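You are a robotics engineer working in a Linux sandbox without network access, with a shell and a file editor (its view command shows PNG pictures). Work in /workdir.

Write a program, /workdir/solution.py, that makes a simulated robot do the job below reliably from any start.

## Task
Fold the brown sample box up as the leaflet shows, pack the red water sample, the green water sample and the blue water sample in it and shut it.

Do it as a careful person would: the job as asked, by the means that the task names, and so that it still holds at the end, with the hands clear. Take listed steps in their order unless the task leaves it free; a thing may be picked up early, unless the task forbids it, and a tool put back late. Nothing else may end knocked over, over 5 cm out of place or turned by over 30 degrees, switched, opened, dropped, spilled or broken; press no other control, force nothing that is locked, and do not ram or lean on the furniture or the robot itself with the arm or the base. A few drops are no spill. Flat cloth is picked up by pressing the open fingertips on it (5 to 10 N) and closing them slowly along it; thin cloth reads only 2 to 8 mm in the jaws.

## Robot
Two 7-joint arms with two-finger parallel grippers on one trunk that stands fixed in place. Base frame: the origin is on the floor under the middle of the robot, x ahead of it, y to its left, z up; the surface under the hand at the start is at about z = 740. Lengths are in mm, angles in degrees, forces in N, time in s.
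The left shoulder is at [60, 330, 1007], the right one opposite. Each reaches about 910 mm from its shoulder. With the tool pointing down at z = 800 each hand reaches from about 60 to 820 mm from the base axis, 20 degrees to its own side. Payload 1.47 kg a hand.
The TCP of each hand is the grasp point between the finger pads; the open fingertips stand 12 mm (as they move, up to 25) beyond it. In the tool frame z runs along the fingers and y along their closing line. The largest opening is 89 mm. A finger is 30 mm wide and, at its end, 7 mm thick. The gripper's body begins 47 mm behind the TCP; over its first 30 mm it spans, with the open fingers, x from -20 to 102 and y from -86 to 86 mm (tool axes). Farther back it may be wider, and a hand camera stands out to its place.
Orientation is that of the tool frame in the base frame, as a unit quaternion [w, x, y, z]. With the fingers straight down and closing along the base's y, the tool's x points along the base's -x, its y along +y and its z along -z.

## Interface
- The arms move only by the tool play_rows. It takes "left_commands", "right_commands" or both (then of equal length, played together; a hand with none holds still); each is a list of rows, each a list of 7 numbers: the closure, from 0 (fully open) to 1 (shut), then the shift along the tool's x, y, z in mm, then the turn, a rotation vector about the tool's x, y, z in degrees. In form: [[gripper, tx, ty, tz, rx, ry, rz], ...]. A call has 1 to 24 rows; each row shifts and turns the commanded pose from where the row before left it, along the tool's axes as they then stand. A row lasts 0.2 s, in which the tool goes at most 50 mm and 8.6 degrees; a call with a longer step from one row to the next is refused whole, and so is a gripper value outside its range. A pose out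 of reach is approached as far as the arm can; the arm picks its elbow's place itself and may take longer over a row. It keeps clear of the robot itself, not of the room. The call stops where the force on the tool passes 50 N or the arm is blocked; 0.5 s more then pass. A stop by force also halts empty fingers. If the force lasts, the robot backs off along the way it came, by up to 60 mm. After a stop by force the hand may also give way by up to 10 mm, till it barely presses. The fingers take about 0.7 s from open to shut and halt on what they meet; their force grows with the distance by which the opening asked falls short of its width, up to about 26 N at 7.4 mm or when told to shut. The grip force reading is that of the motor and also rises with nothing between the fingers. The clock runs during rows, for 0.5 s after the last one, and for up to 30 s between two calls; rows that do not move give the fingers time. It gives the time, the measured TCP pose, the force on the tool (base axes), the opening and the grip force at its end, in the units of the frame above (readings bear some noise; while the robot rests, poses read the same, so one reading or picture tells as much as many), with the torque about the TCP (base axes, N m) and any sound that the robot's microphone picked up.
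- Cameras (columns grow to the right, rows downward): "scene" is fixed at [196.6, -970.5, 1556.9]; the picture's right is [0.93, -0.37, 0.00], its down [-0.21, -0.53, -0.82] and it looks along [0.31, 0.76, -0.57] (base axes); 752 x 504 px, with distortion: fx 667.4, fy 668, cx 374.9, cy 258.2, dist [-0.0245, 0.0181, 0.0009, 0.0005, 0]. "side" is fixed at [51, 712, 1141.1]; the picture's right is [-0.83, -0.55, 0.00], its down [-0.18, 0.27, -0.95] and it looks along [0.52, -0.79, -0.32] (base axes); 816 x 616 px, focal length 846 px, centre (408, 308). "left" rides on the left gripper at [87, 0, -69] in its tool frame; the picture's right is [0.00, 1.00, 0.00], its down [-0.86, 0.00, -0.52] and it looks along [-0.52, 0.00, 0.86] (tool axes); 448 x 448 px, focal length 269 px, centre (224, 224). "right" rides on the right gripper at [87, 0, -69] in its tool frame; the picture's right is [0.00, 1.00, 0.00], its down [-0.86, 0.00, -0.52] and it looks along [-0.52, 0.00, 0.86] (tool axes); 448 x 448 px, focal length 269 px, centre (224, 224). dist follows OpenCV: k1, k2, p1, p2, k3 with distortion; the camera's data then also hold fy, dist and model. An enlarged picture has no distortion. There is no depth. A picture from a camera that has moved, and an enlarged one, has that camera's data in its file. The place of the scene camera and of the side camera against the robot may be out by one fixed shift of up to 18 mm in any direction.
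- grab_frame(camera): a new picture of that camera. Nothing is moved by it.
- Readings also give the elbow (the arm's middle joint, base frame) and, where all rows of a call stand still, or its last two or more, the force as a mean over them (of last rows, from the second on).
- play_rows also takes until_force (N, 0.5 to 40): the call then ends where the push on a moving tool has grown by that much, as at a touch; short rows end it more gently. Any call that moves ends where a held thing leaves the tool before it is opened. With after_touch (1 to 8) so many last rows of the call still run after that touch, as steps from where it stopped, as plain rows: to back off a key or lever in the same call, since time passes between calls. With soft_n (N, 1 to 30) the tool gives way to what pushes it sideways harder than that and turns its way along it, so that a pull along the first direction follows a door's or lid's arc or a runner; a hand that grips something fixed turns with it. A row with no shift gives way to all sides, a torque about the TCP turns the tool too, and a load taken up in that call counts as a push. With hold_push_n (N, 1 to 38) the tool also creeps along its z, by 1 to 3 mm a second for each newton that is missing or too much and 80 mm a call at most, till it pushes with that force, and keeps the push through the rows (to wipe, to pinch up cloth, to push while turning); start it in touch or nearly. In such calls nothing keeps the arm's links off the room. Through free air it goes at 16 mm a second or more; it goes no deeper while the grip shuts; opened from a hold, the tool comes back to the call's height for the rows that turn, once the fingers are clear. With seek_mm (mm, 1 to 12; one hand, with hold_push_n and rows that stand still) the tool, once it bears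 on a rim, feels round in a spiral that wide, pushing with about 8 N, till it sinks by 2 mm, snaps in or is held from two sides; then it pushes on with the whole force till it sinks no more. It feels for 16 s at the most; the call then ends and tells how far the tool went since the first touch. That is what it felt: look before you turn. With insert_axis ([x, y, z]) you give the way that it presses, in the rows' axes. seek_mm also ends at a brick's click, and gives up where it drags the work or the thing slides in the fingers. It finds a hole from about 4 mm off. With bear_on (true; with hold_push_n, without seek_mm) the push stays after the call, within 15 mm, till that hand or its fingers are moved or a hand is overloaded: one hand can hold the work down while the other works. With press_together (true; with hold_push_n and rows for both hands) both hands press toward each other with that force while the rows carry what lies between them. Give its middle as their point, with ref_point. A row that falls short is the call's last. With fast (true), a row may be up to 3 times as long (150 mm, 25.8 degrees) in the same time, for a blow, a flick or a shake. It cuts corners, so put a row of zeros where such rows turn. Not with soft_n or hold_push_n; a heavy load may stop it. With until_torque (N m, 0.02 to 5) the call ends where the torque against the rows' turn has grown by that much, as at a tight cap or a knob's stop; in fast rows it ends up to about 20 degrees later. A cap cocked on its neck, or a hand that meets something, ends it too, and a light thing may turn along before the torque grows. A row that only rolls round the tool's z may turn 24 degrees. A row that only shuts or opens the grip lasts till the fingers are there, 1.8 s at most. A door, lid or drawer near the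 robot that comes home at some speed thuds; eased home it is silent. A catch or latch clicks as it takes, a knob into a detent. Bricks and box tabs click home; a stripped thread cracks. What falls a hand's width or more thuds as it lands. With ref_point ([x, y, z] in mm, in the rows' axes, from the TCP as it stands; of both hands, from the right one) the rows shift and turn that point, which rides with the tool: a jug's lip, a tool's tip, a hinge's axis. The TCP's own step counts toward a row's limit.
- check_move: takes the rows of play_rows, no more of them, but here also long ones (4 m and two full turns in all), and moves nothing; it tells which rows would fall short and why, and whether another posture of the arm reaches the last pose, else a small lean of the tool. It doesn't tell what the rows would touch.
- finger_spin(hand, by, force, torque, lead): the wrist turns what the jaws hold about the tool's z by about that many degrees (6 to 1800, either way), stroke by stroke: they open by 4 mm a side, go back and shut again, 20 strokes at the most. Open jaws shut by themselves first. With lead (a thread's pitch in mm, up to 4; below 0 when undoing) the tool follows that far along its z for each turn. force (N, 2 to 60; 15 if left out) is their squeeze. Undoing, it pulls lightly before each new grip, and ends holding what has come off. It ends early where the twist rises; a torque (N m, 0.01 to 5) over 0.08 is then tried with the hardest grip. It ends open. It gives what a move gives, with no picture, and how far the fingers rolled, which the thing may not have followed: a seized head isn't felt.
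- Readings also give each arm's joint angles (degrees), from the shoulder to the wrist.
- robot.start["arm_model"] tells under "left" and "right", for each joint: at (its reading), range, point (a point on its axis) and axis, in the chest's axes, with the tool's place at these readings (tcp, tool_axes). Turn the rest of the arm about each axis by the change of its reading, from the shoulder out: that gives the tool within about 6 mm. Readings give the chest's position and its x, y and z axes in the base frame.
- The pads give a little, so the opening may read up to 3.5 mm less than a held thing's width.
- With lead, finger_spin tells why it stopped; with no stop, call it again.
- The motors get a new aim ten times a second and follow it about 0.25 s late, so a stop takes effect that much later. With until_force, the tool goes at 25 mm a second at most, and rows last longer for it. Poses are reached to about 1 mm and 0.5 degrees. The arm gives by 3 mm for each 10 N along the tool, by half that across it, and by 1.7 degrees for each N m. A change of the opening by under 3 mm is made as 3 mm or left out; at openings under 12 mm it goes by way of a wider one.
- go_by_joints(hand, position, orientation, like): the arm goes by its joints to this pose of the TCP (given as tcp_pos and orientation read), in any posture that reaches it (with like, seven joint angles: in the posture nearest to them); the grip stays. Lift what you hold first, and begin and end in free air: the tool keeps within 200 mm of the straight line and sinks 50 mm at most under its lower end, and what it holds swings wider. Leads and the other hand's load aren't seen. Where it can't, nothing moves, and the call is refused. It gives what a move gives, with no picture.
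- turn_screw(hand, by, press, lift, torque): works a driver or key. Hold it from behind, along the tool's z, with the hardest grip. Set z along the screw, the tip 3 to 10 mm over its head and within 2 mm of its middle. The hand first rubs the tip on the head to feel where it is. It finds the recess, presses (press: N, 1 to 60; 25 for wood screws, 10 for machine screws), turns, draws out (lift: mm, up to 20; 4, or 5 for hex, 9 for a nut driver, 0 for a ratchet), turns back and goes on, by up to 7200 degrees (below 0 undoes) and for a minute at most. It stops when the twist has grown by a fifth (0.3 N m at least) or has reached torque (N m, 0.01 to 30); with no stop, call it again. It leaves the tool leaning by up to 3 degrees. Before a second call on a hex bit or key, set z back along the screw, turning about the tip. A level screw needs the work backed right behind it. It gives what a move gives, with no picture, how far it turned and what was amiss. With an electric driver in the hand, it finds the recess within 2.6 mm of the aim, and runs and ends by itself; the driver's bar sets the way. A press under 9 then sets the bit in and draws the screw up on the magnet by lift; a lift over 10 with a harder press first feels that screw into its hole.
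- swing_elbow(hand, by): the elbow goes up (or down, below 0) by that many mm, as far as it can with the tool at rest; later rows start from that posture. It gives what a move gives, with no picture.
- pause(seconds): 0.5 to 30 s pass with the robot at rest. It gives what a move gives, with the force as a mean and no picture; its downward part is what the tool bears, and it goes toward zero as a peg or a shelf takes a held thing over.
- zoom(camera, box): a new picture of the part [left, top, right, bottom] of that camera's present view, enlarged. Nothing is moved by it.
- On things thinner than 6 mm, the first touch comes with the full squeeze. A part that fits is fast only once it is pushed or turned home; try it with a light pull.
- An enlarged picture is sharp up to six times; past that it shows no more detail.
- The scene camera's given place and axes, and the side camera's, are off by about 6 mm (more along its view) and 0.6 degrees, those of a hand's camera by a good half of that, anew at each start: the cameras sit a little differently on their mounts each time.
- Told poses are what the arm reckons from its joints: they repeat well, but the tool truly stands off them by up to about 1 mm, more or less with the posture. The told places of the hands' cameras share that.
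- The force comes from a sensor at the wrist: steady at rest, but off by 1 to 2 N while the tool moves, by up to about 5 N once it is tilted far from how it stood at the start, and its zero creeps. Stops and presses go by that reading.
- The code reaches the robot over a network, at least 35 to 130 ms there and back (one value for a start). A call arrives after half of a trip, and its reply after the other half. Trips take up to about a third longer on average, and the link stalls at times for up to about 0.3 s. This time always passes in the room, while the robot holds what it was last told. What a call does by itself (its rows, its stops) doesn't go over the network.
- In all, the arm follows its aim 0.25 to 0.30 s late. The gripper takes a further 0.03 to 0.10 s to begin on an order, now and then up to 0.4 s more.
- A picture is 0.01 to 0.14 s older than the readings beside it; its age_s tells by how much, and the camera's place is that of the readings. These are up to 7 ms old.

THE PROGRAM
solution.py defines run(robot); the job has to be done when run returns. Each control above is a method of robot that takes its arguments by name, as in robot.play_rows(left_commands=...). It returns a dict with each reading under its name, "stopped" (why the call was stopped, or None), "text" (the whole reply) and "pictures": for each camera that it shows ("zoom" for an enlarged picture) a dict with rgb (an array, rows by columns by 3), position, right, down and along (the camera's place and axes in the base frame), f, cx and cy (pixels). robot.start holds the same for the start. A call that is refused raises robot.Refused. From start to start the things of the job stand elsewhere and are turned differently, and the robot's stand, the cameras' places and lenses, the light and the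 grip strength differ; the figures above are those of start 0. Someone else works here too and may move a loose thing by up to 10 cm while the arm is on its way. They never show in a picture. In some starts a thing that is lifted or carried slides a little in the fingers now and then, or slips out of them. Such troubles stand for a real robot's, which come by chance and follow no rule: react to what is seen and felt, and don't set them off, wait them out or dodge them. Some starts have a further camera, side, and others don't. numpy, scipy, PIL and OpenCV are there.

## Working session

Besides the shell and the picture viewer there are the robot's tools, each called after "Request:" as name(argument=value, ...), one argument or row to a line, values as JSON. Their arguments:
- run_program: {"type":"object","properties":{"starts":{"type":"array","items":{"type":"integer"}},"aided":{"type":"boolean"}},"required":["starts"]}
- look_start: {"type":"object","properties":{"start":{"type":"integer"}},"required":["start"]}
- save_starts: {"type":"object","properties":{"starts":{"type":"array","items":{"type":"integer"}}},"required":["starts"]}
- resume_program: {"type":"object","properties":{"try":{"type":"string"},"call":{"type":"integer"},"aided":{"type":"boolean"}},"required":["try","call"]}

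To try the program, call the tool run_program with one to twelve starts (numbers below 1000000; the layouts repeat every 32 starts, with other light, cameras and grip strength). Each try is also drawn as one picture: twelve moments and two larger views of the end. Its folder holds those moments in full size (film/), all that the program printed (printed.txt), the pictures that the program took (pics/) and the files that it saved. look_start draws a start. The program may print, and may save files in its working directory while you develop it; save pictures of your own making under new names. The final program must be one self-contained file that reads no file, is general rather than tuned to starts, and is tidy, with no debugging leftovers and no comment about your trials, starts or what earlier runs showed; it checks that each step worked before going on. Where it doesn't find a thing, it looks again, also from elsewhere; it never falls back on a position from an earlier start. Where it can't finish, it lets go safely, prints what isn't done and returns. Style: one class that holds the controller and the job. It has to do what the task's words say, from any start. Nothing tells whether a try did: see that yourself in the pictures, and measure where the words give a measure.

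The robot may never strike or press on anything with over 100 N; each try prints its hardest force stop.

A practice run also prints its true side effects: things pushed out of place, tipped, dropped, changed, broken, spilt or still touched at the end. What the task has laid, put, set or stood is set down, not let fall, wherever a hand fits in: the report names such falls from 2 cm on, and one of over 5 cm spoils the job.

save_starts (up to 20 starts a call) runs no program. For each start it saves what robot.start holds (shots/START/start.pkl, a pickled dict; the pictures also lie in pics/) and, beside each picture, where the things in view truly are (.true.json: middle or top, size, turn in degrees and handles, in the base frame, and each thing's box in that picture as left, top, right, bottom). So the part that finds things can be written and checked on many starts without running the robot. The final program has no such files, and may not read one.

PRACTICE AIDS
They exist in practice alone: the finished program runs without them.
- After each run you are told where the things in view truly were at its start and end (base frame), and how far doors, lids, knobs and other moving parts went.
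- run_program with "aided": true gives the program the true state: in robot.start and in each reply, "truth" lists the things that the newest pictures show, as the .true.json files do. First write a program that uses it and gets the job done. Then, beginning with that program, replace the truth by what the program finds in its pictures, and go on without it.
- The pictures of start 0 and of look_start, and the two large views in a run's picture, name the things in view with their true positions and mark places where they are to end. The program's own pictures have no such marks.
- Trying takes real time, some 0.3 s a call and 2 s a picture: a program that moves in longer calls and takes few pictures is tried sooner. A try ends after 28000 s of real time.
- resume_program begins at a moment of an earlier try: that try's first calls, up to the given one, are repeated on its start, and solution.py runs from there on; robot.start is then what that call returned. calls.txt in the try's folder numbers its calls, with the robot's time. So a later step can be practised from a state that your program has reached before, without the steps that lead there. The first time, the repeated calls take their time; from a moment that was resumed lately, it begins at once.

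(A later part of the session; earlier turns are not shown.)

```bash
cd /workdir; cat src/70_job.py src/90_run.py; cat dev/devsub.py
```

```text
    # ---- Finding things, and the job itself. ----

    def look(self, viewpoint, spot=None, height=300.0):
        """Both hands' views of a spot (the middle of the box, unless given) from high above."""
        ahead, aside, spin = VIEWPOINTS[viewpoint % len(VIEWPOINTS)]
        x, y = np.clip(self.outline().mean(0) if spot is None else spot, (400, -130), (560, 130))
        goals = {hand: (vec(x + ahead, y - s * aside, self.table + height + 15), tool_axes(-s * spin), FULL_OPEN)
                 for hand, s in SIDES.items()}
        with suppress(Trouble):
            self.travel(goals)
            if self.untwist(HANDS):
                self.travel(goals)
            self.raise_elbows()
        return [self.view(hand) for hand in HANDS]

    def note_samples(self, views, colours):
        """Notes where the views show these samples; returns those that they don't show."""
        sightings = {colour: self.sight_sample(views, colour) for colour in colours}
        self.samples.update({colour: sighting for colour, sighting in sightings.items() if sighting})
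        return [colour for colour in colours if not sightings[colour]]

    def find_samples(self, colours):
        """Looks from one place after another until the samples are found."""
        spots = [self.samples[colours[0]][0]] * 3 if colours[0] in self.samples else []
        for viewpoint, spot in enumerate(spots + [(560, 130), (560, -130), (400, 130), (400, -130)] * 2):
            colours = self.note_samples(self.look(viewpoint, spot), colours)
            if not colours:
                return
        raise Trouble(f"the {colours[0]} sample cannot be found")

    def survey(self):
        """Finds the blank, the samples, the table's edges and the leaflet."""
        views = [self.view(hand, self.robot.start["pictures"][hand]) for hand in HANDS]
        for spot, least in (((500, -30), 0.6), ((540, 60), 0.55), ((460, -100), 0.45)):
            for viewpoint in (1, 2, 0):
                views += self.look(viewpoint, spot, 320.0)
            self.mounts = {hand: np.zeros(6) for hand in HANDS}
            self.search_box(views, range(0, 360, 4))
            if self.fit_box(views, calibrate=True) > least:
                break
            views = []
        else:
            raise Trouble("the blank cannot be found")
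        missing = self.note_samples(views, list(SLOTS))
        edges = [self.edge_cells(view) for view in views]
        self.find_table(edges)
        self.find_leaflet(edges)
        if missing:
            self.find_samples(missing)

    def hover(self, goals, hands):
        """Brings the hands over their goals and makes sure, by a close look, that the box is still where it was."""
        self.travel(goals)
        centre, yaw = self.centre, self.yaw
        with self.supposing():
            there = self.fit_box([self.view(hand) for hand in hands]) > 0.3 and self.is_near(centre, yaw, 4.0)
        if not there:
            self.check_box()
            if not self.is_near(centre, yaw, 8.0):
                raise Trouble("the box has been moved")
            self.travel(goals)

    def is_near(self, centre, yaw, tolerance):
        return np.linalg.norm(self.centre - centre) < tolerance and abs(wrap(self.yaw - yaw)) < 0.4 * tolerance

    def check_box(self, guesses=({},), satisfied=lambda: True):
        """Measures the box and the samples, and looks from more places while the result does not satisfy."""
        views = []
        for viewpoint in range(6):
            views += self.look(viewpoint)
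            if not self.locate_box(views, guesses, range(-60, 61, 4) if viewpoint < 2 else range(0, 360, 4)):
                views = []
                continue
            self.samples.update({colour: self.slots(colour)[0][:2] for colour in self.packed})
            self.unseen = self.note_samples(views, self.loose_samples())
            if satisfied() or len(views) > 5:
                return
        raise Trouble("the box cannot be found")

    def make_way(self):
        """Slides the box to where more of the next steps can be done, if there is such a place."""
        path = self.has_side_up() and self.better_place()
        if path:
            self.drag(path)
            self.check_box()

    def fold(self, name):
        """One try at the next step."""
        if self.ease(0) <= 2.0:
            self.make_way()
        if name == "wall top":
            self.square_sides()
        step = self.step_for(name)
        choice = self.choose_pair(step)
        if choice is None:
            raise Trouble(f"the hands cannot both reach the {name}")
        for colour in self.loose_samples():
            if gap_between(choice.balls, self.sample_balls([colour])) < 6 or outside(self.outline(), [self.samples[colour][0]]) < 0:
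                self.park(colour, [None])
        self.hover({choice.worker: step.options[choice.index][0], choice.holder: step.holds[choice.hold][0]}, HANDS)
        step = self.step_for(name)
        hold = step.holds[choice.hold][0]
        self.move(choice.holder, [hold], 30.0)
        self.bear_down(choice.holder, step.force)
        self.centre = self.centre + 0.5 * (self.pose(choice.holder)[0] - hold[0])[:2]
        step = self.step_for(name)
        self.move(choice.worker, step.options[choice.index][:1], 30.0)
        step.work(choice.worker, choice.index)
        with self.supposing(None, FOLDS[name][0]):
            height = self.headroom()
        self.lift_off(HANDS, max(height, self.headroom()))

    def is_folded(self, name):
        """Looks whether a step is done. A front wall that stands, although its tabs did not click, is pressed once more."""
        goal, least = FOLDS[name]

        def bent():
            return sum(map(self.angles.get, goal)) > least

        self.check_box([goal, {crease: self.angles.get(crease, 0.0) for crease in goal}], bent)
        if name == "wall top" and bent():
            if not self.clicked and self.tab_presses < 2:
                return False
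            self.angles.update(LOCKED)
        return bent()

    def let_go(self):
        """Sets down what is carried, opens what is shut on something and lifts both hands clear."""
        for hand in HANDS:
            self.resync(hand)
            if hand == self.carrier and self.pose(hand)[2] > self.aim[hand][2] + 3:
                self.touch(hand, (self.table + 10 - self.aim[hand][0][2]) * UP, 3.0, 4.0)
            if hand not in self.bearing and self.reading[hand + "_gripper_force"] > 8:
                self.set_opening(hand, min(self.pose(hand)[2] + 14, FULL_OPEN))
        self.carrier = None
        for hand in sorted(HANDS, key=self.bearing.__contains__):
            self.lift_off([hand])

    def insist(self, what, attempt, done):
        """Tries until a look shows that it is done."""
        for _ in range(5):
            try:
                attempt()
            except (Trouble, self.robot.Refused) as trouble:
                print(f"While trying to {what}: {trouble}.")
                self.let_go()
            if done():
                return
        raise Trouble(f"could not {what}")

    def do_job(self):
        self.survey()
        if self.ease(1) > self.ease(0):
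            self.todo[:2] = self.todo[1::-1]
        self.go_on()

    def go_on(self):
        while self.todo:
            name = self.todo[0]
            if len(self.todo) == len(FOLDS) - 1 or name == "back wall":
                self.insist("slide the box", self.make_way, lambda: True)
            for colour in self.loose_samples() if name == "back wall" else ():
                self.insist(f"pack the {colour} sample", lambda: self.pack(colour), lambda: self.is_packed(colour))
                self.packed.add(colour)
            self.insist(f"fold the {name}", lambda: self.fold(name), lambda: self.is_folded(name))
            self.todo.pop(0)

    def is_packed(self, colour):
        self.check_box(satisfied=lambda: self.in_slot(colour))
        return self.in_slot(colour)

    def run(self):
        try:
            self.do_job()
            print("The box is folded, packed and shut.")
        except Exception as trouble:
            undone = [f"folding the {name}" for name in self.todo] + [f"packing the {colour} sample" for colour in self.loose_samples()]
            print(f"Stopped: {trouble}. Not done: {', '.join(undone)}.")
        try:
            self.let_go()
            self.travel({hand: self.rest_pose(hand) for hand in HANDS})
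        except (Trouble, self.robot.Refused) as trouble:
            print(f"The hands stay where they are: {trouble}.")


def run(robot):
    BoxPacker(robot).run()


import pickle, time, traceback
np.set_printoptions(precision=1, suppress=True, linewidth=200)
SHORT = {'left side':'Ls','right side':'Rs','left front ear':'Lf','right front ear':'Rf','left back ear':'Lb','right back ear':'Rb','front wall':'A','wall top':'B','inner wall':'C','back wall':'D','lid':'L','left wing':'Lw','right wing':'Rw','flap':'F'}
PIV = {'right side':(81.5,0),'left side':(-81.5,0),'front wall':(0,-66.5),'back wall':(0,66.5)}
STATE = ("table", "borders", "leaflet", "mounts", "centre", "yaw", "angles", "samples", "packed", "todo", "model", "chest", "girth", "shunned")


class Proxy:
    def __init__(self, robot, dev):
        self._r, self._d = robot, dev
        self.start, self.Refused = robot.start, robot.Refused

    def __getattr__(self, name):
        f = getattr(self._r, name)
        def call(**k):
            r = f(**k)
            self._d.calls += 1
            self._d.note(r)
            return r
        return call


class Dev(BoxPacker):
    guided = False

    def __init__(self, robot, resume=None):
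        self.calls, self.th, self.fresh, self.shots, self.states, self.tag, self.quiet = 0, {}, set(), [], {}, "", False
        self.file = open("log.txt", "w")
        proxy = Proxy(robot, self)
        self.note(robot.start)
        if resume:
            self.calls, state = resume
            proxy.start = {**proxy.pause(seconds=0.5), "arm_model": state["model"]}
        super().__init__(proxy)
        if resume:
            self.__dict__.update(state)
            for h in HANDS:
                w = self.aim[h][2]
                self.aim[h] = self.aim[h][:2] + (0.0 if w < 2 else FULL_OPEN if w > 87 else w,)

    def log(self, *a):
        print(f"[{self.calls} {self.reading['time_s']:.0f}s]", *a, file=self.file, flush=True)

    def note(self, r):
        t = r.get("truth")
        if t:
            t = t.get("things", []) if isinstance(t, dict) else t
            names = [x["name"].replace("brown sample box", "").replace("lid wing", "wing").replace("lid flap", "flap").replace(" water sample", "").strip() or "box" for x in t]
            self.th.update(zip(names, t))
            self.fresh |= set(names)

    def true_place(self):
        if "box" not in self.fresh:
            return None
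        A, B = [(0, 0)], [self.th["box"]["centre"][:2]]
        for k, p in PIV.items():
            if k in self.fresh:
                A.append(p); B.append(self.th[k]["pivot"][:2])
        a, b = np.array(A) @ [1, 1j], np.array(B) @ [1, 1j]
        r = np.exp(1j * np.radians(self.th["box"]["yaw"]))
        if len(A) > 3:
            r = np.sum((b - b.mean()) * np.conj(a - a.mean())); r /= abs(r)
        c = b.mean() - r * a.mean()
        return vec(c.real, c.imag), float(np.degrees(np.angle(r)))

    def true_angles(self):
        return {k: self.th[k]["now"] for k in SHORT if k in self.th}

    def state(self):
        return pickle.loads(pickle.dumps({k: getattr(self, k) for k in STATE}))

    def save(self):
        self.states[self.calls] = self.state()
        pickle.dump((self.shots, self.states), open("dev.pkl", "wb"))

    def view(self, hand, picture=None):
        if hand == "left" or self.calls != getattr(self, "last_view", -1):
            self.fresh = set()
        v = super().view(hand, picture)
        self.last_view = self.calls
        st = self.state(); st.pop("model")
        self.shots.append(dict(call=self.calls, hand=hand, tag=self.tag, state=st, fresh=set(self.fresh), truth=dict(self.th), place=self.true_place(),
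                               reading={k: x for k, x in self.reading.items() if k not in ("pictures", "text", "truth", "arm_model")}))
        return v

    def compare(self, what, loose=()):
        place = self.true_place()
        text = f"{what} at {self.centre} {self.yaw:.1f} " + " ".join(f"{SHORT[k]}={self.angles[k]:.0f}" for k in loose)
        if place:
            e, a = self.centre - place[0], wrap(self.yaw - place[1])
            bad = np.linalg.norm(e) > 4 or abs(a) > 1.6
            text += f" err {e} {a:.1f} {'VISION-OFF' if bad else ''} true " + " ".join(f"{SHORT[k]}={x:.0f}" for k, x in self.true_angles().items() if abs(x) > 1.5)
            if self.guided:
                if bad:
                    self.centre, self.yaw = place
                if what.startswith("check"):
                    self.angles.update(self.true_angles())
        self.log("##", text)

    def survey(self):
        self.tag = "survey"
        super().survey()
        self.compare("survey")
        self.log("## table", round(self.table, 1), [(round(heading(n)), round(l)) for n, l in self.borders], "leaflet", self.leaflet and (round(heading(self.leaflet[0])), round(self.leaflet[1])), self.samples)

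    def fit_box(self, *a, **k):
        c, y = self.centre, self.yaw
        r = super().fit_box(*a, **k)
        if self.tag.startswith("hover"):
            self.log("## agreement", round(r, 2), round(np.linalg.norm(self.centre - c), 1), round(self.yaw - y, 1))
        return r

    def hover(self, goals, hands):
        self.tag = "hover " + self.todo[0]
        super().hover(goals, hands)
        self.compare("hover")

    def check_box(self, guesses=({},), *a, **k):
        loose = list(guesses[0])
        self.tag = "check " + ",".join(loose)
        n = len(self.shots)
        super().check_box(guesses, *a, **k)
        self.compare(f"check{(len(self.shots) - n) // 2} {self.found:.2f} {self.unseen or ''}", loose)

    def locate_box(self, views, *a):
        r = super().locate_box(views, *a)
        self.found = self.rim_match(views, {})[1]
        if not r:
            self.log("## LOST", round(self.found, 2))
        return r

    def plan_flight(self, *a):
        r = super().plan_flight(*a)
        if r[0].min() < 10:
            self.log("## TIGHT", r[0][0].round(), r[0].min().round(), r[0][-1].round(), int((r[0] < 10).sum()), len(r[0]))
        return r

    def untwist(self, hands):
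        before = [self.joints(h) for h in HANDS]
        r = super().untwist(hands)
        if r:
            self.log("## UNTWIST", *before, *[self.joints(h) for h in HANDS])
        return r

    def extra_views(self):
        pass

    def insist(self, what, attempt, done):
        self.save()
        self.log("#### ", what)
        def tried():
            try:
                attempt()
            except (Trouble, self.robot.Refused) as e:
                self.log("## TROUBLE", e)
                raise
        super().insist(what, tried, done)

    def choose_pair(self, step):
        c = super().choose_pair(step)
        self.last_choice = c
        return c

    def bear_down(self, hand, force):
        c = self.last_choice
        self.log("## pair", round(c.margin), c.worker, c.index, c.holder, c.hold)
        super().bear_down(hand, force)

    def drag(self, path, *a):
        self.log("## square" if a else "## drag", path[0], "->", path[-1], self.in_the_way(path))
        super().drag(path, *a)

    def carry(self, colour, places, *a):
        self.tag = "carry " + colour
        self.log("## carry", colour, self.samples[colour], "->", places[0][:2])
        r = super().carry(colour, places, *a)
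        self.log("## carried", r, self.samples[colour])
        return r

    def choose_carry(self, *a):
        r = super().choose_carry(*a)
        self.log("## grip", r and r[:3])
        return r

    def st(self, hand, tag=""):
        p, R = self.pose(hand), np.array([self.way(1, 0), self.way(0, 1), UP])
        tip = p[0] + p[1][:, 2] * tip_reach(p[2])
        self.log(tag, hand[0], "tip", R @ (tip - self.at(0, 0)), "e", R @ (p[0] - self.aim[hand][0]), "F", R @ self.force(hand), "w", round(p[2], 1), round(self.aim[hand][2], 1), "g", self.reading[hand + "_gripper_force"])

    def play(self, tracks, **o):
        stop = super().play(tracks, **o)
        for hand in tracks:
            self.st(hand, f"{len(tracks[hand]):2d}")
        for l in self.reading["text"].split("\n"):
            if "short" in l:
                self.log("## SHORT", l[:200])
        if stop and "as much as was asked" not in stop:
            self.log("## STOP", stop[:120])
        for l in self.reading["text"].split("\n"):
            if l.startswith("heard"):
                self.log("## SOUND", l)
        return stop

    def wait(self, seconds):
        super().wait(seconds)
        if self.watch and self.todo and self.todo[0] in self.watched:
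            self.st(self.last_choice.worker, "wait")
            self.peek(self.last_choice.worker)

    def peek(self, hand, tag=""):
        self.robot.grab_frame(camera=self.peek_with or hand)
        self.log("## peek", tag, " ".join(f"{SHORT[k]}={x:.0f}" for k, x in self.true_angles().items() if abs(x) > 1.5 and SHORT[k] in self.watch))

    watch, chunk, peek_with = (), 99, None

    def stroke(self, hand, track):
        if not (self.watch and self.todo and self.todo[0] in self.watched):
            return super().stroke(hand, track)
        for k in range(0, len(track), self.chunk):
            super().stroke(hand, track[k:k + self.chunk])
            if np.abs(self.force(hand)).max() > 1.5:
                self.peek(hand)

    def raise_elbows(self):
        before = [vec(*self.reading[h + "_elbow"]) for h in HANDS]
        super().raise_elbows()
        self.log("elbows", *[(b.round(), (self.reading[h + "_elbow"] - b).round(), round(np.linalg.norm(self.inverse(h, [self.pose(h)])[1][0, 3] - self.reading[h + "_elbow"]))) for h, b in zip(HANDS, before)])

    def do_job(self):
        try:
            super().do_job()
        except Exception:
            self.log("## CRASH", traceback.format_exc())
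            raise

    def run(self):
        super().run()
        self.save()
        self.log("## END", self.todo)
```

```bash
cd /workdir; cp -r src old/src_v11; cat dev/ends.py; for r in runs/058* runs/062*; do :; done; ls runs | tail -40; python3 dev/ends.py runs/062 2>&1 | tail -15
```

```text
import sys,pickle,glob,re,numpy as np
for r in sys.argv[1:]:
    shots,states=pickle.load(open(r+'/dev.pkl','rb'))
    lines=[l for l in open(r+'/log.txt') if '## check' in l]
    if not lines: continue
    m=re.search(r'D=(\d+) L=(\d+)',lines[-1]); t=re.search(r'true.*',lines[-1])
    s=shots[-1]; out=[]
    if s['truth']:
        st=s['state']; a=np.radians(st['yaw'])
        for c in ('red','green','blue'):
            d=np.array(s['truth'][c]['centre'][:2])-st['centre']; out.append(f"{c[0]} {d@[np.cos(a),np.sin(a)]:.0f},{d@[-np.sin(a),np.cos(a)]:.0f}{'*' if c in s['fresh'] else ''}")
    print(r[5:],m and (int(m[1]),int(m[2]),int(m[1])+int(m[2])),t and ' '.join(re.findall(r'\b[BDLF]=\d+',t[0])),out)
061_start41
061_start43
061_start55
061_start60
061_start63
062_start1024
062_start1027
062_start1031
062_start1034
062_start1036
062_start1037
062_start1038
062_start1039
062_start1040
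062_start1041
063_start2052
063_start2066
063_start2067
063_start2068
063_start2069
063_start2070
063_start2072
063_start2073
063_start2074
063_start2075
064_start3075
064_start3081
064_start3083
064_start3095
064_start3101
064_start3102
065_start3075
066_start3075
067_start3075
068_start3075
069_start3075
070_start3075
071_start3075
072_start3075
073_start3075
Traceback (most recent call last):
  File "/workdir/dev/ends.py", line 3, in <module>
    shots,states=pickle.load(open(r+'/dev.pkl','rb'))
                             ~~~~^^^^^^^^^^^^^^^^^^^
FileNotFoundError: [Errno 2] No such file or directory: 'runs/062/dev.pkl'
```

```bash
cd /workdir; cat src/30_fold.py
```

```text
    # ---- Folding: one hand bears on the blank while the other works. ----

    @staticmethod
    def step(options, holds, force, work, helps=None, held=None):
        """A step: the working hand's options, the poses from which the other hand may bear down with `force`, and
        `work(hand, option's index)`. `helps` lists for each option how the other hand may join in at its end;
        that hand then holds only during the first `held` poses."""
        return SimpleNamespace(options=options, holds=holds, force=force, work=work, helps=helps, held=held)

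    def step_for(self, name):
        s = SIDES.get(name.split()[0])
        if name.endswith("side"):
            return self.raise_panel(name, 163.0, 12.0, [self.at(-s * x, 0) for x in (60, 45, 30)])
        if name.endswith("wing"):
            return self.raise_panel(name, 165.0, 8.0, [self.at(-s * x, 186) for x in (60, 45, 30)])
        if name == "flap":
            return self.raise_panel(name, 100.0, 8.0, [self.at(0, y) for y in (128, 140)])
        if name.endswith("ear"):
            return self.fold_ear(name)
        if name == "lid" and self.angles["lid"] > 38:
            return self.shut_sprung_lid()
        return {"inner wall": self.crease_inner, "front wall": self.raise_front, "wall top": self.latch_front,
                "back wall": self.raise_lid, "lid": self.shut_lid}[name]()

    @staticmethod
    def tip_pose(point, away, lean, camera, opening=0.0):
        """The hand, leaning `away`, with the lowest edge of its tips at `point`."""
        corner = (FINGER_HALF if camera % 180 == 0 else FINGER_THICK) * (cos(lean) * away - sin(lean) * UP) * (lean > 0)
        return grip_pose(point - corner, tool_axes(heading(away) + camera, lean * away), opening)

    def hold_options(self, points, away, leans=(0, 20, 40), cameras=(0, 90, 180, 270), openings=(0.0,)):
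        """Poses just over the given points of the blank, leaning `away` more or less; open tips must both come down."""
        return [[self.tip_pose(point + (CARD + 4.0) * UP, away, lean, camera, opening)]
                for point, lean, camera, opening in itertools.product(points, leans, cameras, openings)
                if not (opening and lean and camera % 180)]

    # A lane is the upright plane in which a hand works: (point under the crease, way out to the edge, hand's axes).

    @staticmethod
    def lanes(crease, out):
        """The hand may have its camera to either side."""
        return [(crease, out, tool_axes(heading(out) + camera)) for camera in (90, 270)]

    @staticmethod
    def pad_pose(lane, u, z, lean=6.0, opening=70.0):
        """The open hand, leaning outwards, with the lower end of its outer pad at (u, z)."""
        crease, out, axes = lane
        tilt = turn(np.cross(UP, lean * out))
        low = (FINGER_HALF - 3.0) * abs(axes[2, 0]) * (tilt @ UP)
        return grip_pose(crease + u * out + z * UP + low, tilt @ axes, opening, out)

    def push_pose(self, lane, lengths, angles, lean, opening, inset=10.0):
        """The outer pad behind a row of panels at the given angles, its tip `inset` short of the free edge."""
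        def along(angle):
            return vec(cos(angle), sin(angle))

        slopes = np.cumsum(angles)
        face = max(slopes[-1], 90.0 - lean)
        edge = CARD / 2 * (along(90) + along(slopes[-1] - 90)) + sum(n * along(a) for n, a in zip(lengths, slopes))
        normal = along(face - 90)
        clear = -min(normal @ (across * along(-lean) + up * along(90 - lean)) for across, up in ((0, 1.4), (2, 0), (7, 0)))
        snug = np.interp(slopes[-1], [40, 70], [2.0, 0.0]) * along(slopes[-1])
        return self.pad_pose(lane, *(edge - snug - inset * along(face) + clear * normal), lean, opening)

    @staticmethod
    def stages(table, steps):
        """Values between the rows of a table, changing by at most `steps` at a time."""
        table = np.array(table, float)
        rows = [table[0]]
        for a, b in zip(table, table[1:]):
            rows += list(np.linspace(a, b, int(np.ceil(np.max(np.abs(b - a) / steps))) + 1)[1:])
        return rows

    def catch_edge(self, hand, lane, reach, clear=7.0, grip=12.0, stops=()):
        """Lifts a flat panel by the pad's friction on its edge; returns the lane, corrected by what was felt.
        The push on the edge is set to `grip` anew after the rows given as `stops`."""
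        crease, out, axes = lane
        for _ in range(3):
            self.move(hand, [self.pad_pose(lane, reach + clear, 5)])
            if not self.touch(hand, -9 * UP, 2.0):
                raise Trouble("there is no table beside the edge of the card")
            floor = self.pose(hand)[0][2] - self.pad_pose(lane, 0, 0)[0][2]
            if abs(floor + crease[2] - self.table) > 2.5:
                self.table = crease[2] + floor
            floor += 0.8 if floor < -0.7 else -0.4
            free, depth = self.force(hand), 4.5
            for _ in range(5):
                self.move(hand, [self.pad_pose(lane, reach - depth, floor)], 3.0)
                push = (self.force(hand) - free) @ out
                if push > BITE - 2.0:
                    break
                depth += 0.7 * (BITE - push)
            edge = (self.pose(hand)[0] - self.pad_pose(lane, 0, 0)[0]) @ out
            give = np.clip((edge - reach + depth) / max(push, 1.0), 0.5, 1.0)
            more = 0.0
            for angles in np.split(np.arange(5.0, 46.0, 5.0), stops):
                lifted = []
                for a in angles:
                    load = turn(a * UP) @ vec(np.interp(a, [0, 15], [BITE, grip]) + more, -np.interp(a, [0, 10, 40], [0, 2.5, 4]), 0)
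                    lifted.append(self.pad_pose(lane, edge - reach * (1 - cos(a)) - give * load[0],
                                                floor + reach * sin(a) - GIVE_ALONG * load[1]))
                self.stroke(hand, lifted)
                more += np.clip(grip - (self.force(hand) - free) @ (cos(a) * out + sin(a) * UP), -4, 4)
            if (self.force(hand) - free) @ out > 1.8:
                return crease + (edge - reach + 1.6) * out + floor * UP, out, axes
            self.move(hand, [self.pad_pose(lane, reach + clear + 3, 0.7 * reach + 4)], 12.0)
        raise Trouble("the edge of the card cannot be lifted")

    def push_panel(self, hand, lane, reach, track):
        """Lets a lifted edge go, brings the pad down outside it and in behind it, and pushes it along the track."""
        point, axes, opening = track[0]
        self.move(hand, [self.pad_pose(lane, reach + 10, max(0.8 * reach, self.aim[hand][0][2] - self.pad_pose(lane, 0, -3)[0][2]))], 12.0)
        self.move(hand, [(point + 14 * lane[1] + 12 * UP, axes, opening), (point + 10 * lane[1], axes, opening)], 9.0)
        self.move(hand, track[:1], 4.0)
        self.stroke(hand, track[1:])

    def raise_panel(self, name, angle, dwell, hold_points):
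        """Takes a side, a wing or the flap by its edge and holds it bent over to `angle`, since card springs back."""
        _, crease, out, outline = PANELS[name]
        reach, start = max((np.array(outline) - crease) @ out), self.angles.get(name, 0.0)
        lanes = self.lanes(self.at(*crease), self.way(*out))

        def bend(lane):
            table = [(np.degrees(np.arcsin(12.5 / reach)), 15, 70), (50, 18, 60), (100, 18, 30), (angle, 10 if angle < 150 else 4, 30)]
            rows = [row for row in self.stages(table, [8, 6, 10]) if row[0] > min(start, 90) - 25]
            return [self.push_pose(lane, [reach], row[:1], *row[1:]) for row in rows]

        def work(hand, index):
            lane = lanes[index] if start > 20 else self.catch_edge(hand, lanes[index], reach)
            track = bend(lane)
            self.push_panel(hand, lane, reach, track)
            self.wait(dwell)
            self.move(hand, track[:-11:-2], 15.0)

        options = [[self.pad_pose(lane, reach + 7, 60 if start > 20 else 5), self.pad_pose(lane, reach + 14, 14), *bend(lane)[::-7]]
                   for lane in lanes]
        aways = [turn(aside * UP) @ -self.way(*out) for aside in ((0,) if self.has_side_up() else (0, -70, 70))]
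        return self.step(options, [hold for away in aways for hold in self.hold_options(hold_points, away)], HOLD, work)

    def fold_ear(self, name, angle=162.0):
        """Sweeps an ear round its crease until it nearly lies on the side. The finger slides up on it while it
        crosses the tabs' slot, since an ear that is dragged inwards or down catches there."""
        side, end, _ = name.split()
        s, t = SIDES[side], 1 if end == "back" else -1
        slope = 1 / np.tan(np.radians(self.angles[side + " side"]))
        start = min(self.angles.get(name, 0.0), -12.0)
        inward, onward = self.way(-s, 0), self.way(0, t)
        frames = [tool_axes(self.yaw + camera) for camera in (0, 180)]

        def pose(psi, axes, clear=0.0):
            radius, tip = (np.interp(psi, [0, 55, 104, 130, 160], values) for values in ([42, 38, 26, 37, 37], [16, 16, 28, 20, 18]))
            hinge = self.at(s * (HALF_X + (tip - CARD / 2) * slope + clear), t * EAR_HINGE, tip)
            along, normal = cos(psi) * onward + sin(psi) * inward, sin(psi) * onward - cos(psi) * inward
            behind = CARD / 2 + FINGER_HALF * abs(cos(psi)) + FINGER_THICK * abs(sin(psi))
            return grip_pose(hinge + radius * along + behind * normal, axes, 0.0)

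        def work(hand, index):
            self.move(hand, [pose(psi, frames[index]) for psi in np.linspace(start, angle, 14)], 9.0)
            self.wait(2.0)
            self.move(hand, [pose(psi, frames[index]) for psi in np.linspace(angle, 70, 6)], 15.0)

        options = [[pose(start, axes, 14 + 27 * max(slope, 0)), pose(90, axes), pose(angle, axes)] for axes in frames]
        holds = self.hold_options([self.at(0, y) for y in (135, 175, 210)], self.way(0, 1), openings=(80.0, 0.0))
        if t > 0:
            holds += self.hold_options([self.at(0, -35)], self.way(0, -1), openings=(50.0, 0.0))
        return self.step(options, holds, 24.0, work)

    def crease_inner(self):
        """Creases the inner wall alone. The pad slides down on its edge, which keeps the wall top flat on the table."""
        out, reach = self.way(0, -1), 42.0
        lanes = self.lanes(self.at(0, -116.5), out)

        def bend(lane):
            table = [(62, 0, 70, 9), (80, -8, 70, 15), (100, -10, 60, 18), (135, -10, 50, 20), (160, 0, 50, 16)]
            return [self.push_pose(lane, [reach], row[:1], *row[1:]) for row in self.stages(table, [6, 4, 10, 3])]

        def work(hand, index):
            lane = self.catch_edge(hand, lanes[index], reach, grip=17.0, stops=(3, 5))
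            track = bend(lane)
            self.stroke(hand, track)
            self.wait(6.0)
            self.move(hand, [track[-6], self.pad_pose(lane, 5, 24, -8, 60), self.pad_pose(lane, 24, 36, 0)], 12.0)

        options = [[self.pad_pose(lane, reach + 7, 5), *bend(lane)[::-6]] for lane in lanes]
        return self.step(options, self.hold_options([self.at(0, y) for y in (35, 50)], -out), HOLD, work)

    def raise_front(self):
        """Takes the front wall by the creased corner and raises it."""
        out, reach = self.way(0, -1), 51.0
        lanes = self.lanes(self.at(0, -HALF_Y), out)

        def bend(lane):
            return [self.push_pose(lane, [reach], row[:1], *row[1:]) for row in self.stages([(15, 15, 70), (50, 20, 80), (96, 22, 80)], 8.0)]

        def work(hand, index):
            lane = self.catch_edge(hand, lanes[index], reach, clear=24.0)
            track = bend(lane)
            self.push_panel(hand, lane, reach, track)
            self.wait(4.0)
            self.move(hand, track[:2:-2], 15.0)
            self.move(hand, [self.shifted(hand, 15 * out + 25 * UP)], 25.0)

        options = [[self.pad_pose(lane, reach + 24, 5), *bend(lane)[::-5]] for lane in lanes]
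        return self.step(options, self.hold_options([self.at(0, y) for y in (35, 50)], -out), HOLD, work)

    def await_slack(self, hand, pose):
        """Gives card that binds the time to slide, so that the hand gets near the pose without forcing it."""
        for _ in range(4):
            if np.linalg.norm(self.pose(hand)[0] - pose[0]) < 9 and self.pose(hand)[2] < max(pose[2], 7) + 5:
                return
            self.wait(2.0)
        if np.linalg.norm(self.force(hand)) > 22 or self.pose(hand)[2] > pose[2] + 22:
            raise Trouble("the inner wall binds")

    def latch_front(self):
        """Pinches the inner wall against the front wall; the other hand then presses the tabs into their slots."""
        out = self.way(0, -1)
        plans = list(itertools.product(self.lanes(self.at(0, -HALF_Y), out), (-45, 45)))
        tilts = list(itertools.product((50, 90), (20, 35, 50), (0, 90, 180, 270)))

        def pinch(lane, x):
            table = [(40, 22, 20, FULL_OPEN), (20, 26, 28, FULL_OPEN), (1.5, 38, 36, FULL_OPEN), (1.5, 38, 36, 42),
                     (1.5, 30, 30, 40), (1.5, 18, 24, 35), (1.5, 13, 15, 27), (1.5, 12, 6, 16), (1.5, 12, 0, 2)]
            lane = (lane[0] + self.way(x, 0), out, turn(-20.0 * np.sign(x) * out) @ lane[2])
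            track = [self.pad_pose(lane, *row) for row in self.stages(table, [6, 4, 5, 7])]
            return [(track[0][0] + 15 * out + 65 * UP, *track[0][1:]), *track]

        def presses(x):
            return [[self.tip_pose(self.at(-1.2 * x, -64.3 + (0, -2, 2)[self.tab_presses % 3], 56), self.way(-np.sign(x) * sin(aside), cos(aside)), lean, camera)]
                    for aside, lean, camera in tilts]

        def work(hand, index):
            track, presser, self.clicked = pinch(*plans[index]), HANDS[hand == "left"], False
            self.move(hand, track[1:2], 20.0)
            self.stroke(hand, track[2:-12])
            for k in range(-12, 0, 3):
                self.stroke(hand, track[k:][:3])
                self.await_slack(hand, track[k:][2])
            options = presses(plans[index][1])
            margins = vec(*self.beside(presser, options, hand, self.pose(hand)))
            if margins.max() < -3:
                raise Trouble("there is no room for the second hand")
            costs = self.efforts(presser, options) + [(90 - aside) / 4 + 4 * abs(cos(camera)) for aside, _, camera in tilts]
            press = options[np.argmax(np.where(margins > 0, margins - costs, margins - 50))][0]
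            self.travel({presser: press}, 65.0)
            press = press[0] + (self.pose(hand)[0] - track[-1][0]) @ out * out, *press[1:]
            self.move(presser, [press], 10.0)
            free = self.force(presser)
            self.touch(presser, -14 * UP, 3.0)
            for _ in range(10):
                rooms = {presser: SEAT - self.force(presser)[2], hand: 0.6 * SEAT - self.force(hand)[2]}
                if self.clicked or rooms[presser] < 2 or self.pose(presser)[0][2] < press[0][2] - 18:
                    break
                stride = 3.0 if rooms[presser] > SEAT - 9 else 14.0
                aims = {h: self.shifted(h, -min(stride, self.give(h) * rooms[h]) * UP) for h in HANDS}
                aims[presser] = aims[presser][0] + 0.3 * ((self.force(presser) - free) @ out) * out, *aims[presser][1:]
                if self.play({h: self.between(self.aim[h], [aims[h]], stride / 1.9) for h in HANDS}):
                    break
            self.stroke(hand, [self.pose(hand)[:2] + (24.0,)] * 5)
            self.move(presser, [press], 12.0)
            self.tab_presses += 1

        options = [[track[0], *track[::-9][::-1]] for track in (pinch(*plan) for plan in plans)]
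        helps = [presses(x) for _, x in plans]
        return self.step(options, self.hold_options([self.at(0, y) for y in (35, 50)], -out), HOLD, work, helps)
```

```bash
cd /workdir; cat src/25_see.py
```

```text
    # ---- Seeing, with the cameras on the hands. ----

    def view(self, hand, picture=None):
        """A picture, prepared for measuring; `clear` marks where the robot itself is not in the way."""
        picture = picture or self.robot.grab_frame(camera=hand)["pictures"][hand]
        logs = np.log(cv2.GaussianBlur(picture["rgb"].astype(np.float32), (0, 0), 0.7) + 10)
        view = SimpleNamespace(hand=hand, logs=logs, light=logs.mean(2), warmth=logs[..., 0] - logs[..., 2],
                               position=vec(*picture["position"]), f=picture["f"], middle=vec(picture["cx"], picture["cy"]) - 0.5,
                               axes=np.column_stack([picture[axis] for axis in ("right", "down", "along")]))
        view.clear = np.zeros_like(view.light)
        view.clear[3:-35, 3:-3] = 1
        for side in HANDS:
            balls = self.arm_balls(self.pose(side), None if side == hand else self.forward(side, self.joints(side)[None])[2][0])
            for pixel, depth, radius in zip(self.project(view, balls[:, :3]), (balls[:, :3] - view.position) @ view.axes[:, 2], balls[:, 3]):
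                if depth > 1.6 * radius + 20:
                    cv2.circle(view.clear, tuple(int(v) for v in pixel), int(view.f * (radius + 6) / (depth - 0.3 * radius)), 0, -1)
        return view

    def project(self, view, points):
        mount = self.mounts[view.hand]
        local = ((points - view.position) @ view.axes - mount[:3]) @ turn(mount[3:])
        return view.middle + view.f * local[..., :2] / np.maximum(local[..., 2:], 1.0)

    def from_above(self, view, image, height=0.0):
        """The image laid out on the level plane `height` over the table, cell by cell of the map."""
        return pick(image, self.project(view, np.dstack([MAP, np.full(MAP.shape[:2], self.table + height)])))

    def shape_in(self, view, angles=None):
        """The part of the picture that the box covers."""
        rotations, shifts = self.frames(angles)
        mask = np.zeros(view.light.shape, np.uint8)
        for rotation, shift, (_, _, _, outline) in zip(rotations, shifts, PANELS.values()):
            for z in (-1.0, 1.0):
                corners = self.project(view, np.array([(x, y, z) for x, y in outline]) @ rotation.T + shift)
                cv2.fillPoly(mask, [np.clip(corners * 16, -1e6, 1e6).astype(np.int32)], 1, shift=4)
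        return mask.astype(np.float32)

    def contour(self, view):
        """The box's outline against its surroundings: panel numbers, flat points, pixels and outward directions."""
        faces = RIM_POINT + np.multiply.outer((-CARD / 2, CARD / 2), UP)[:, None]
        low, high, ahead = self.project(view, self.placed(RIM_PANEL, np.array([*faces, faces[0] + RIM_WAY])))
        across = (ahead - low)[:, ::-1] * (1, -1)
        across /= np.linalg.norm(across, axis=1, keepdims=True) + 1e-9
        mask, found = self.shape_in(view), []
        for outward in (across, -across):
            upper = (np.sum((high - low) * outward, 1) > 0)[:, None]
            pixels = np.where(upper, high, low)
            good = (pick(mask, pixels + 2 * outward) + pick(mask, pixels + 5 * outward) < 0.2) & (pick(mask, pixels - 2 * outward) > 0.5)
            good &= pick(view.clear, pixels + 4 * outward) * pick(view.clear, pixels - 4 * outward) > 0.9
            found.append((RIM_PANEL[good], np.where(upper, faces[1], faces[0])[good], pixels[good], outward[good]))
        return [np.concatenate(parts) for parts in zip(*found)]

    @staticmethod
    def edge_near(view, pixels, outward, reach):
        """How far out from each pixel the card ends, and how plainly."""
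        offsets = np.arange(-reach - 1.5, reach + 1.6, 0.5)
        lines = pixels[:, None] + offsets[None, :, None] * outward[:, None]
        aside = outward[:, None, ::-1] * (1, -1)
        warmth, light = (sum(pick(image, lines + k * aside) for k in (-1, 0, 1)) / 3 for image in (view.warmth, view.light))
        steps = warmth[:, :-4] - warmth[:, 4:] + 0.12 * np.tanh(np.abs(light[:, :-4] - light[:, 4:]) / 0.4)
        best, rows = 1 + np.argmax(steps[:, 1:-1], 1), np.arange(len(pixels))
        before, peak, after = (steps[rows, best + k] for k in (-1, 0, 1))
        fine = np.clip(0.5 * (after - before) / np.maximum(2 * peak - before - after, 1e-6), -1, 1)
        return offsets[best + 2] + 0.5 * fine, peak

    def fit_box(self, views, calibrate=False):
        """Moves the model of the box onto its outline in the views; returns the share of the outline that is confirmed.

        Bent creases that nothing locks may give a little. To `calibrate` is to fit the cameras' mounts too."""
        def adopt(values):
            self.centre, self.yaw, self.angles = values[:2], values[2], {**self.angles, **dict(zip(loose, values[3:]))}
            if calibrate:
                self.mounts = dict(zip(HANDS, values[-12:].reshape(2, 6)))

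        def misfit(values):
            adopt(values)
            errors = [weights * np.sum((self.project(view, self.placed(panels, points)) - targets) * outward, 1)
                      for view, panels, points, targets, outward, weights in matches]
            return np.concatenate(errors + [(values - first) / spread])

        loose = [name for name, angle in self.angles.items() if abs(angle) > 5 and ("wall top" in self.todo or name not in LOCKED)]
        first, spread = vec(*self.centre, self.yaw, *map(self.angles.get, loose)), vec(10, 10, 3, *[2] * len(loose))
        if calibrate:
            first = np.concatenate([first, *self.mounts.values()])
            spread = np.concatenate([spread, *[(2, 2, 2, 0.25, 0.25, 0.25)] * 2])
        fits = []
        for reaches in ((9, 5, 3), (3, 3)):
            values = first
            for reach in reaches:
                adopt(values)
                matches = []
                for view in views:
                    panels, points, pixels, outward = self.contour(view)
                    offsets, strength = self.edge_near(view, pixels, outward, reach)
                    matches.append((view, panels, points, pixels + offsets[:, None] * outward, outward, np.clip(strength / 0.2, 0, 1)))
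                values = optimize.least_squares(misfit, values, loss="soft_l1" if reach > 5 else "cauchy", f_scale=0.7,
                                                x_scale=spread, max_nfev=8).x
            adopt(values)
            fits.append((self.agreement(views), values))
        share, values = max(fits, key=lambda fit: fit[0])
        adopt(values)
        return share

    def agreement(self, views):
        """The share of the expected outline that the views show, in the direction in which it is least."""
        hits, total = np.zeros(2), np.full(2, 6.0)
        for view in views:
            panels, points, pixels, outward = self.contour(view)
            offsets, strength = self.edge_near(view, pixels, outward, 5)
            spots = self.placed(panels, points)
            for k, way in enumerate((self.way(1, 0), self.way(0, 1))):
                shift = self.project(view, spots + way) - pixels
                share = np.sum(shift * outward, 1) ** 2 / (np.sum(shift ** 2, 1) + 1e-9)
                hits[k] += share @ ((np.abs(offsets) < 2) & (strength > 0.05))
                total[k] += share.sum()
        return float((hits / total).min())

    @staticmethod
    def edge_maps(view):
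        """For twelve directions, how much the picture speaks for (up to 0.6) or against (-0.4) an edge that runs so."""
        slopes, maps = np.array([slope_of(view.light), slope_of(view.warmth)]), []
        for angle in range(0, 180, 15):
            along, across = (np.linalg.norm(slopes @ np.float32(level(angle + a)[:2]), axis=0) for a in (0, 90))
            kernel = np.exp(-np.sum(((np.indices((9, 9)).T - 4) @ turn(angle * UP)[:2, :2] / (3.0, 0.5)) ** 2, 2))
            strength = np.maximum(cv2.filter2D(across - 1.3 * along, -1, kernel / kernel.sum()), 0)
            strength = cv2.GaussianBlur(cv2.dilate(strength / (strength + 0.02), np.ones((3, 3))), (0, 0), 0.8)
            maps.append(strength - 0.4)
        return np.array(maps)

    def rim_match(self, views, angles):
        """How well the edges that the box would show with these angles match those in the views: in sum, and per pixel."""
        rotations, shifts = self.frames(angles)
        bends = vec(180, *({**self.angles, **angles}.get(name, 0.0) for name in NAMES[1:]))
        edge = bends[RIM_CREASE] > 35
        panels = RIM_PANEL[edge]
        points, ahead = (np.einsum("nij,nj->ni", rotations[panels], flat[edge]) + shifts[panels] for flat in (RIM_POINT, RIM_POINT + 6 * RIM_WAY))
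        total, length = 0.0, 200.0
        for view in views:
            eyes = np.einsum("kji,kj->ki", rotations, view.position - shifts)[:, None]
            ends = (points - shifts[:, None]) @ rotations
            behind = (eyes[..., 2] * ends[..., 2] < 0) & (np.abs(ends[..., 2]) > CARD / 2)
            hits = ends + (eyes - ends) * np.where(behind, ends[..., 2] / (ends[..., 2] - eyes[..., 2] + 1e-9), 0)[..., None]
            cells = np.clip(hits[..., :2] + 300.5, 0, 599).astype(int)
            seen = ~np.any(behind & (CHART[cells[..., 1], cells[..., 0]] == np.arange(len(NAMES))[:, None]), 0)
            pixels = self.project(view, points[seen])
            ways = self.project(view, ahead[seen]) - pixels
            lengths = np.linalg.norm(ways, axis=1)
            cover = np.exp(-distance.cdist(pixels, pixels, "sqeuclidean") / 14.0) @ lengths / 6.6
            columns, rows = np.clip(pixels + 0.5, 0, vec(*view.light.shape[::-1]) - 1).astype(int).T
            directions = np.round(np.degrees(np.arctan2(ways[:, 1], ways[:, 0])) / 15).astype(int) % 12
            weights = view.clear[rows, columns] * lengths / np.maximum(cover, 1.0)
            total, length = total + view.edges[directions, rows, columns] @ weights, length + weights.sum()
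        return total, total / length

    def measure(self, views, creases, *sweeps):
        """Bends a chain of creases, singly and in opposed pairs, by each sweep of angles in turn to match the views best."""
        least = vec(*(-45 if name in EARS else 0 for name in creases))
        first = angles = vec(*(self.angles.get(name, 0.0) for name in creases))
        singles = np.eye(len(creases))
        for sweep, way in itertools.product(sweeps, [*singles, *(singles[:-1] - singles[1:])]):
            trials = [angles] + [trial for trial in angles + np.outer(sweep, way) if np.all((least <= trial) & (trial < 112))]
            angles = max(trials, key=lambda trial: self.rim_match(views, dict(zip(creases, trial)))[0] - 0.4 * np.minimum(np.abs(trial - first), 25).sum())
        self.angles = {**self.angles, **dict(zip(creases, angles))}

    def locate_box(self, views, guesses, turns):
        """Finds the box, from where it was or else anywhere, and the angles of the creases for which there are guesses.
        Tells whether the views agree with the result."""
        for view in views:
            view.edges = self.edge_maps(view)
        start, fits = (self.centre, self.yaw, self.angles), []
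        for anywhere in (False, True):
            for guess in guesses:
                self.centre, self.yaw, self.angles = *start[:2], {**start[2], **guess}
                if anywhere:
                    self.search_box(views, turns)
                self.fit_box(views)
                self.measure(views, list(guess), range(-120, 121, 5), range(-10, 11, 2))
                for name in (*EARS, "left side", "right side") if set(EARS) & set(self.todo) else ():
                    self.measure(views, [name], range(-30, 31, 3))
                self.fit_box(views)
                total, match = self.rim_match(views, {})
                surprise = sum(min(abs(self.angles[name] - angle), 25) for name, angle in guess.items())
                fits.append((total - 2.5 * surprise, match, self.centre, self.yaw, self.angles))
            _, match, self.centre, self.yaw, self.angles = max(fits, key=lambda fit: fit[0])
            if match > (0.2 if anywhere else 0.28):
                return True
        self.centre, self.yaw, self.angles = start
        return False

    def search_box(self, views, turns):
        """Tries the box's outline at every place of the map, turned by each of `turns`, and adopts the best."""
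        slopes = []
        for view in views:
            slope = slope_of(cv2.GaussianBlur(self.from_above(view, view.warmth), (0, 0), 0.8))
            slope *= (cv2.erode(self.from_above(view, view.clear), np.ones((5, 5))) > 0.9)[..., None]
            slopes.append(cv2.GaussianBlur(slope / (np.linalg.norm(slope, axis=2, keepdims=True) + 0.02), (0, 0), 1.0))
        best, half = (-np.inf,), 85
        for self.yaw in self.yaw + np.asarray(turns):
            score = 0
            for view, slope in zip(views, slopes):
                rays = self.placed(RIM_PANEL, RIM_POINT) - view.position
                spots = view.position[:2] + rays[:, :2] * (self.table - view.position[2]) / rays[:, 2:] - self.centre
                shape = np.zeros((2 * half + 1,) * 2, np.float32)
                for number in range(len(PANELS)):
                    cv2.fillPoly(shape, [((spots[RIM_PANEL == number] / CELL + half) * 16).astype(np.int32)], 1, shift=4)
                rim = slope_of(cv2.morphologyEx(shape, cv2.MORPH_CLOSE, np.ones((3, 3))))
                score = score + sum(cv2.filter2D(slope[..., k], -1, rim[..., k], borderType=cv2.BORDER_CONSTANT) for k in (0, 1))
            cell = np.unravel_index(np.argmax(score), score.shape)
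            best = max(best, (score[cell], *MAP[cell], wrap(self.yaw)))
        self.centre, self.yaw = vec(*best[1:3]), best[3]

    def sample_match(self, view, tint, centres, angle, floor, spread):
        """For a sample at each of the centres, the share of its outline across which its colour fades, within `spread` mm."""
        points = SAMPLE_POINTS @ turn(angle * UP).T + vec(*centres.mean(0), self.table + floor)
        corners = self.project(view, points)
        hull = cv2.convexHull(corners.astype(np.float32), returnPoints=False)[:, 0]
        hull = np.append(hull, hull[0])
        edges = np.diff(corners[hull], axis=0)
        lengths = np.linalg.norm(edges, axis=1) + 1e-6
        marks = np.interp(np.linspace(0, lengths.sum(), 40, endpoint=False), [0, *np.cumsum(lengths)], range(len(hull)))
        edge, part = marks.astype(int), (marks % 1)[:, None]
        rim = (1 - part) * points[hull[edge]] + part * points[hull[edge + 1]]
        outward = (edges / lengths[:, None])[edge, ::-1] * (1, -1) * (1 + spread * view.f / np.linalg.norm(points[0] - view.position))
        pixels = self.project(view, rim + np.pad(centres - centres.mean(0), ((0, 0), (0, 1)))[:, None])
        steps = (pick(tint, pixels - outward) - pick(tint, pixels + outward)) * (pick(view.clear, pixels + outward) > 0.9)
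        return np.mean(steps / (np.abs(steps) + 0.15), 1)

    def fit_sample(self, tinted, centre, angles, floor, reach):
        """(Match, centre, heading) of the best fitting sample within `reach` of the centre, in pairs of a view and its tint."""
        shifts = np.linspace(-reach, reach, 17)
        centres = centre + np.array(list(itertools.product(shifts, shifts)))
        matches = np.array([[self.sample_match(view, tint, centres, angle, floor, reach / 10) for angle in angles] for view, tint in tinted])
        match = np.sort(matches, 0)[len(tinted) // 2:].mean(0)
        row, column = np.unravel_index(np.argmax(match), match.shape)
        return match.max(), centres[column], wrap(angles[row])

    def sight_sample(self, views, colour, floor=0.0):
        """(Centre, heading of the cap) of a sample that lies `floor` over the table, or None if the views don't show it."""
        tinted, guesses = [], []
        for view in views:
            red, green, blue = view.logs.transpose(2, 0, 1)
            tint = {"red": np.minimum(red - green - 0.6, red - green - 1.5 * (green - blue) - 0.2),
                    "green": np.minimum(green - red - 0.2, green - blue - 0.1),
                    "blue": np.minimum(blue - red - 0.4, blue - green - 0.2)}[colour]
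            size = 2 + int(7 * view.f / (view.position[2] - self.table))
            tinted.append((view, cv2.morphologyEx(np.minimum(tint, 0.2), cv2.MORPH_CLOSE, np.ones((size | 1,) * 2))))
            labels, _ = ndimage.label(cv2.morphologyEx(np.uint8(tinted[-1][1] * view.clear > 0), cv2.MORPH_OPEN, np.ones((3, 3))))
            sizes = np.bincount(labels.ravel())[1:]
            for label in 1 + np.argsort(-sizes)[:min(3, np.sum(sizes > 25))]:
                ray = view.axes @ vec(*(np.argwhere(labels == label).mean(0)[::-1] - view.middle), view.f)
                spot = view.position + ray * (self.table + floor + 20 - view.position[2]) / ray[2]
                if unit(ray)[2] < -0.4 and self.on_table(spot) > -80:
                    guesses.append(self.fit_sample(tinted[-1:], spot[:2], np.arange(0, 360, 15), floor, 36.0))
        fits = [self.fit_sample(tinted, centre, angle + np.add.outer((0, 180), np.arange(-12, 13, 2)).ravel(), floor, 8.0)
                for _, centre, angle in sorted(guesses, key=lambda guess: -guess[0])[:3]]
        match, centre, angle = max(fits, key=lambda fit: fit[0], default=(0.0, None, None))
        return (centre, angle) if match > 0.3 else None

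    def edge_cells(self, view):
        """The cells of the map where the view shows an edge beside box and samples, its slope, and whether it is brown on white."""
        clear = cv2.erode(self.from_above(view, view.clear * (1 - self.shape_in(view))), np.ones((5, 5))) > 0.9
        for centre, _ in self.samples.values():
            clear &= np.linalg.norm(MAP - centre, axis=2) > 55
        light, warmth = (slope_of(self.from_above(view, cv2.GaussianBlur(image, (0, 0), 0.8))) for image in (view.light, view.warmth))
        slope = light + warmth * np.sign(np.sum(light * warmth, 2, keepdims=True))
        edge = clear & (np.linalg.norm(slope, axis=2) > 0.04)
        drawn = (np.linalg.norm(warmth, axis=2) > 0.05) & (np.sum(light * warmth, 2) < -0.004)
        return MAP[edge], slope[edge], drawn[edge]

    def on_table(self, points):
        """How far the points lie within the table's edges."""
        points = np.asarray(points)[..., :2]
        return np.min([limit - points @ normal for normal, limit in self.borders] + [np.full(points.shape[:-1], 999.0)], 0)

    def on_top(self, spots):
        return np.column_stack([spots, np.full(len(spots), self.table)])

    def off_leaflet(self, points):
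        """How far the points lie before the leaflet, which leans back from its foot."""
        if self.leaflet is None:
            return np.full(len(points), 999.0)
        normal, foot = self.leaflet
        heights = points[:, 2] - self.table
        return np.maximum((foot - points[:, :2] @ normal) * cos(25) + heights * sin(25), heights - 280)

    @staticmethod
    def line_votes(spots, slopes, angles):
        """How much edge lies along each straight line, by the heading of its normal and its distance in cells."""
        votes = []
        for angle in angles:
            weights = np.abs(slopes @ level(angle)[:2]) - 3 * np.abs(slopes @ level(angle + 90)[:2])
            cells = np.clip(spots @ level(angle)[:2] / CELL + 0.5, 0, 160).astype(int)
            votes.append(np.bincount(cells, np.clip(weights / 0.06, 0, 1) * (cells > 15), 161)[:160])
        votes = ndimage.uniform_filter1d(np.array(votes), 3) * CELL
        return votes - ndimage.uniform_filter1d(votes, 15)

    def find_table(self, edges):
        """Finds the table's edges beside the box and before it: long straight lines, beyond the samples, on which the views agree."""
        self.borders, angles = [], np.arange(70, 291)
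        least = [max([0.0] + [(centre - self.centre) @ level(angle)[:2] for centre, _ in self.samples.values()]) + 14 for angle in angles]
        while len(self.borders) < 5:
            votes = np.array([self.line_votes(spots[inside] - self.centre, slopes[inside], angles)
                              for spots, slopes, _ in edges for inside in [self.on_table(spots) > 14]])
            support = (votes.sum(0) - votes.max(0)) * np.less.outer(least, CELL * np.arange(votes.shape[2]))
            index, far = np.unravel_index(np.argmax(support), support.shape)
            if support.max() < 260:
                return
            normal = level(angles[index])[:2]
            self.borders.append((normal, far * CELL + normal @ self.centre))

    def find_leaflet(self, edges):
        """Finds the largest patch of drawings on the table, and the line along its foot."""
        def cells(spots):
            return tuple(np.round((spots - MAP[0, 0]) / CELL).astype(int).T[::-1])

        marks = np.concatenate([spots[drawn & (self.on_table(spots) > 20)] for spots, _, drawn in edges])
        density = np.zeros(MAP.shape[:2])
        np.add.at(density, cells(marks), 1)
        labels, _ = ndimage.label(ndimage.gaussian_filter(density, 5) > 0.06)
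        sizes = np.bincount(labels[cells(marks)], minlength=2)[1:]
        self.leaflet = None
        if sizes.max() > 100:
            patch = labels == 1 + np.argmax(sizes)
            marks = marks[patch[cells(marks)]]
            angles = heading(marks.mean(0) - self.centre) + np.arange(-50, 51)
            patch = ndimage.binary_dilation(patch, iterations=5)
            sharpness = sum(np.sum(self.line_votes(spots[near] - self.centre, slopes[near], angles) ** 2, 1)
                            for spots, slopes, _ in edges for near in [patch[cells(spots)] & (self.on_table(spots) > 20)])
            normal = level(angles[np.argmax(sharpness)])[:2]
            self.leaflet = normal, np.percentile(marks @ normal, 2) - 15
```

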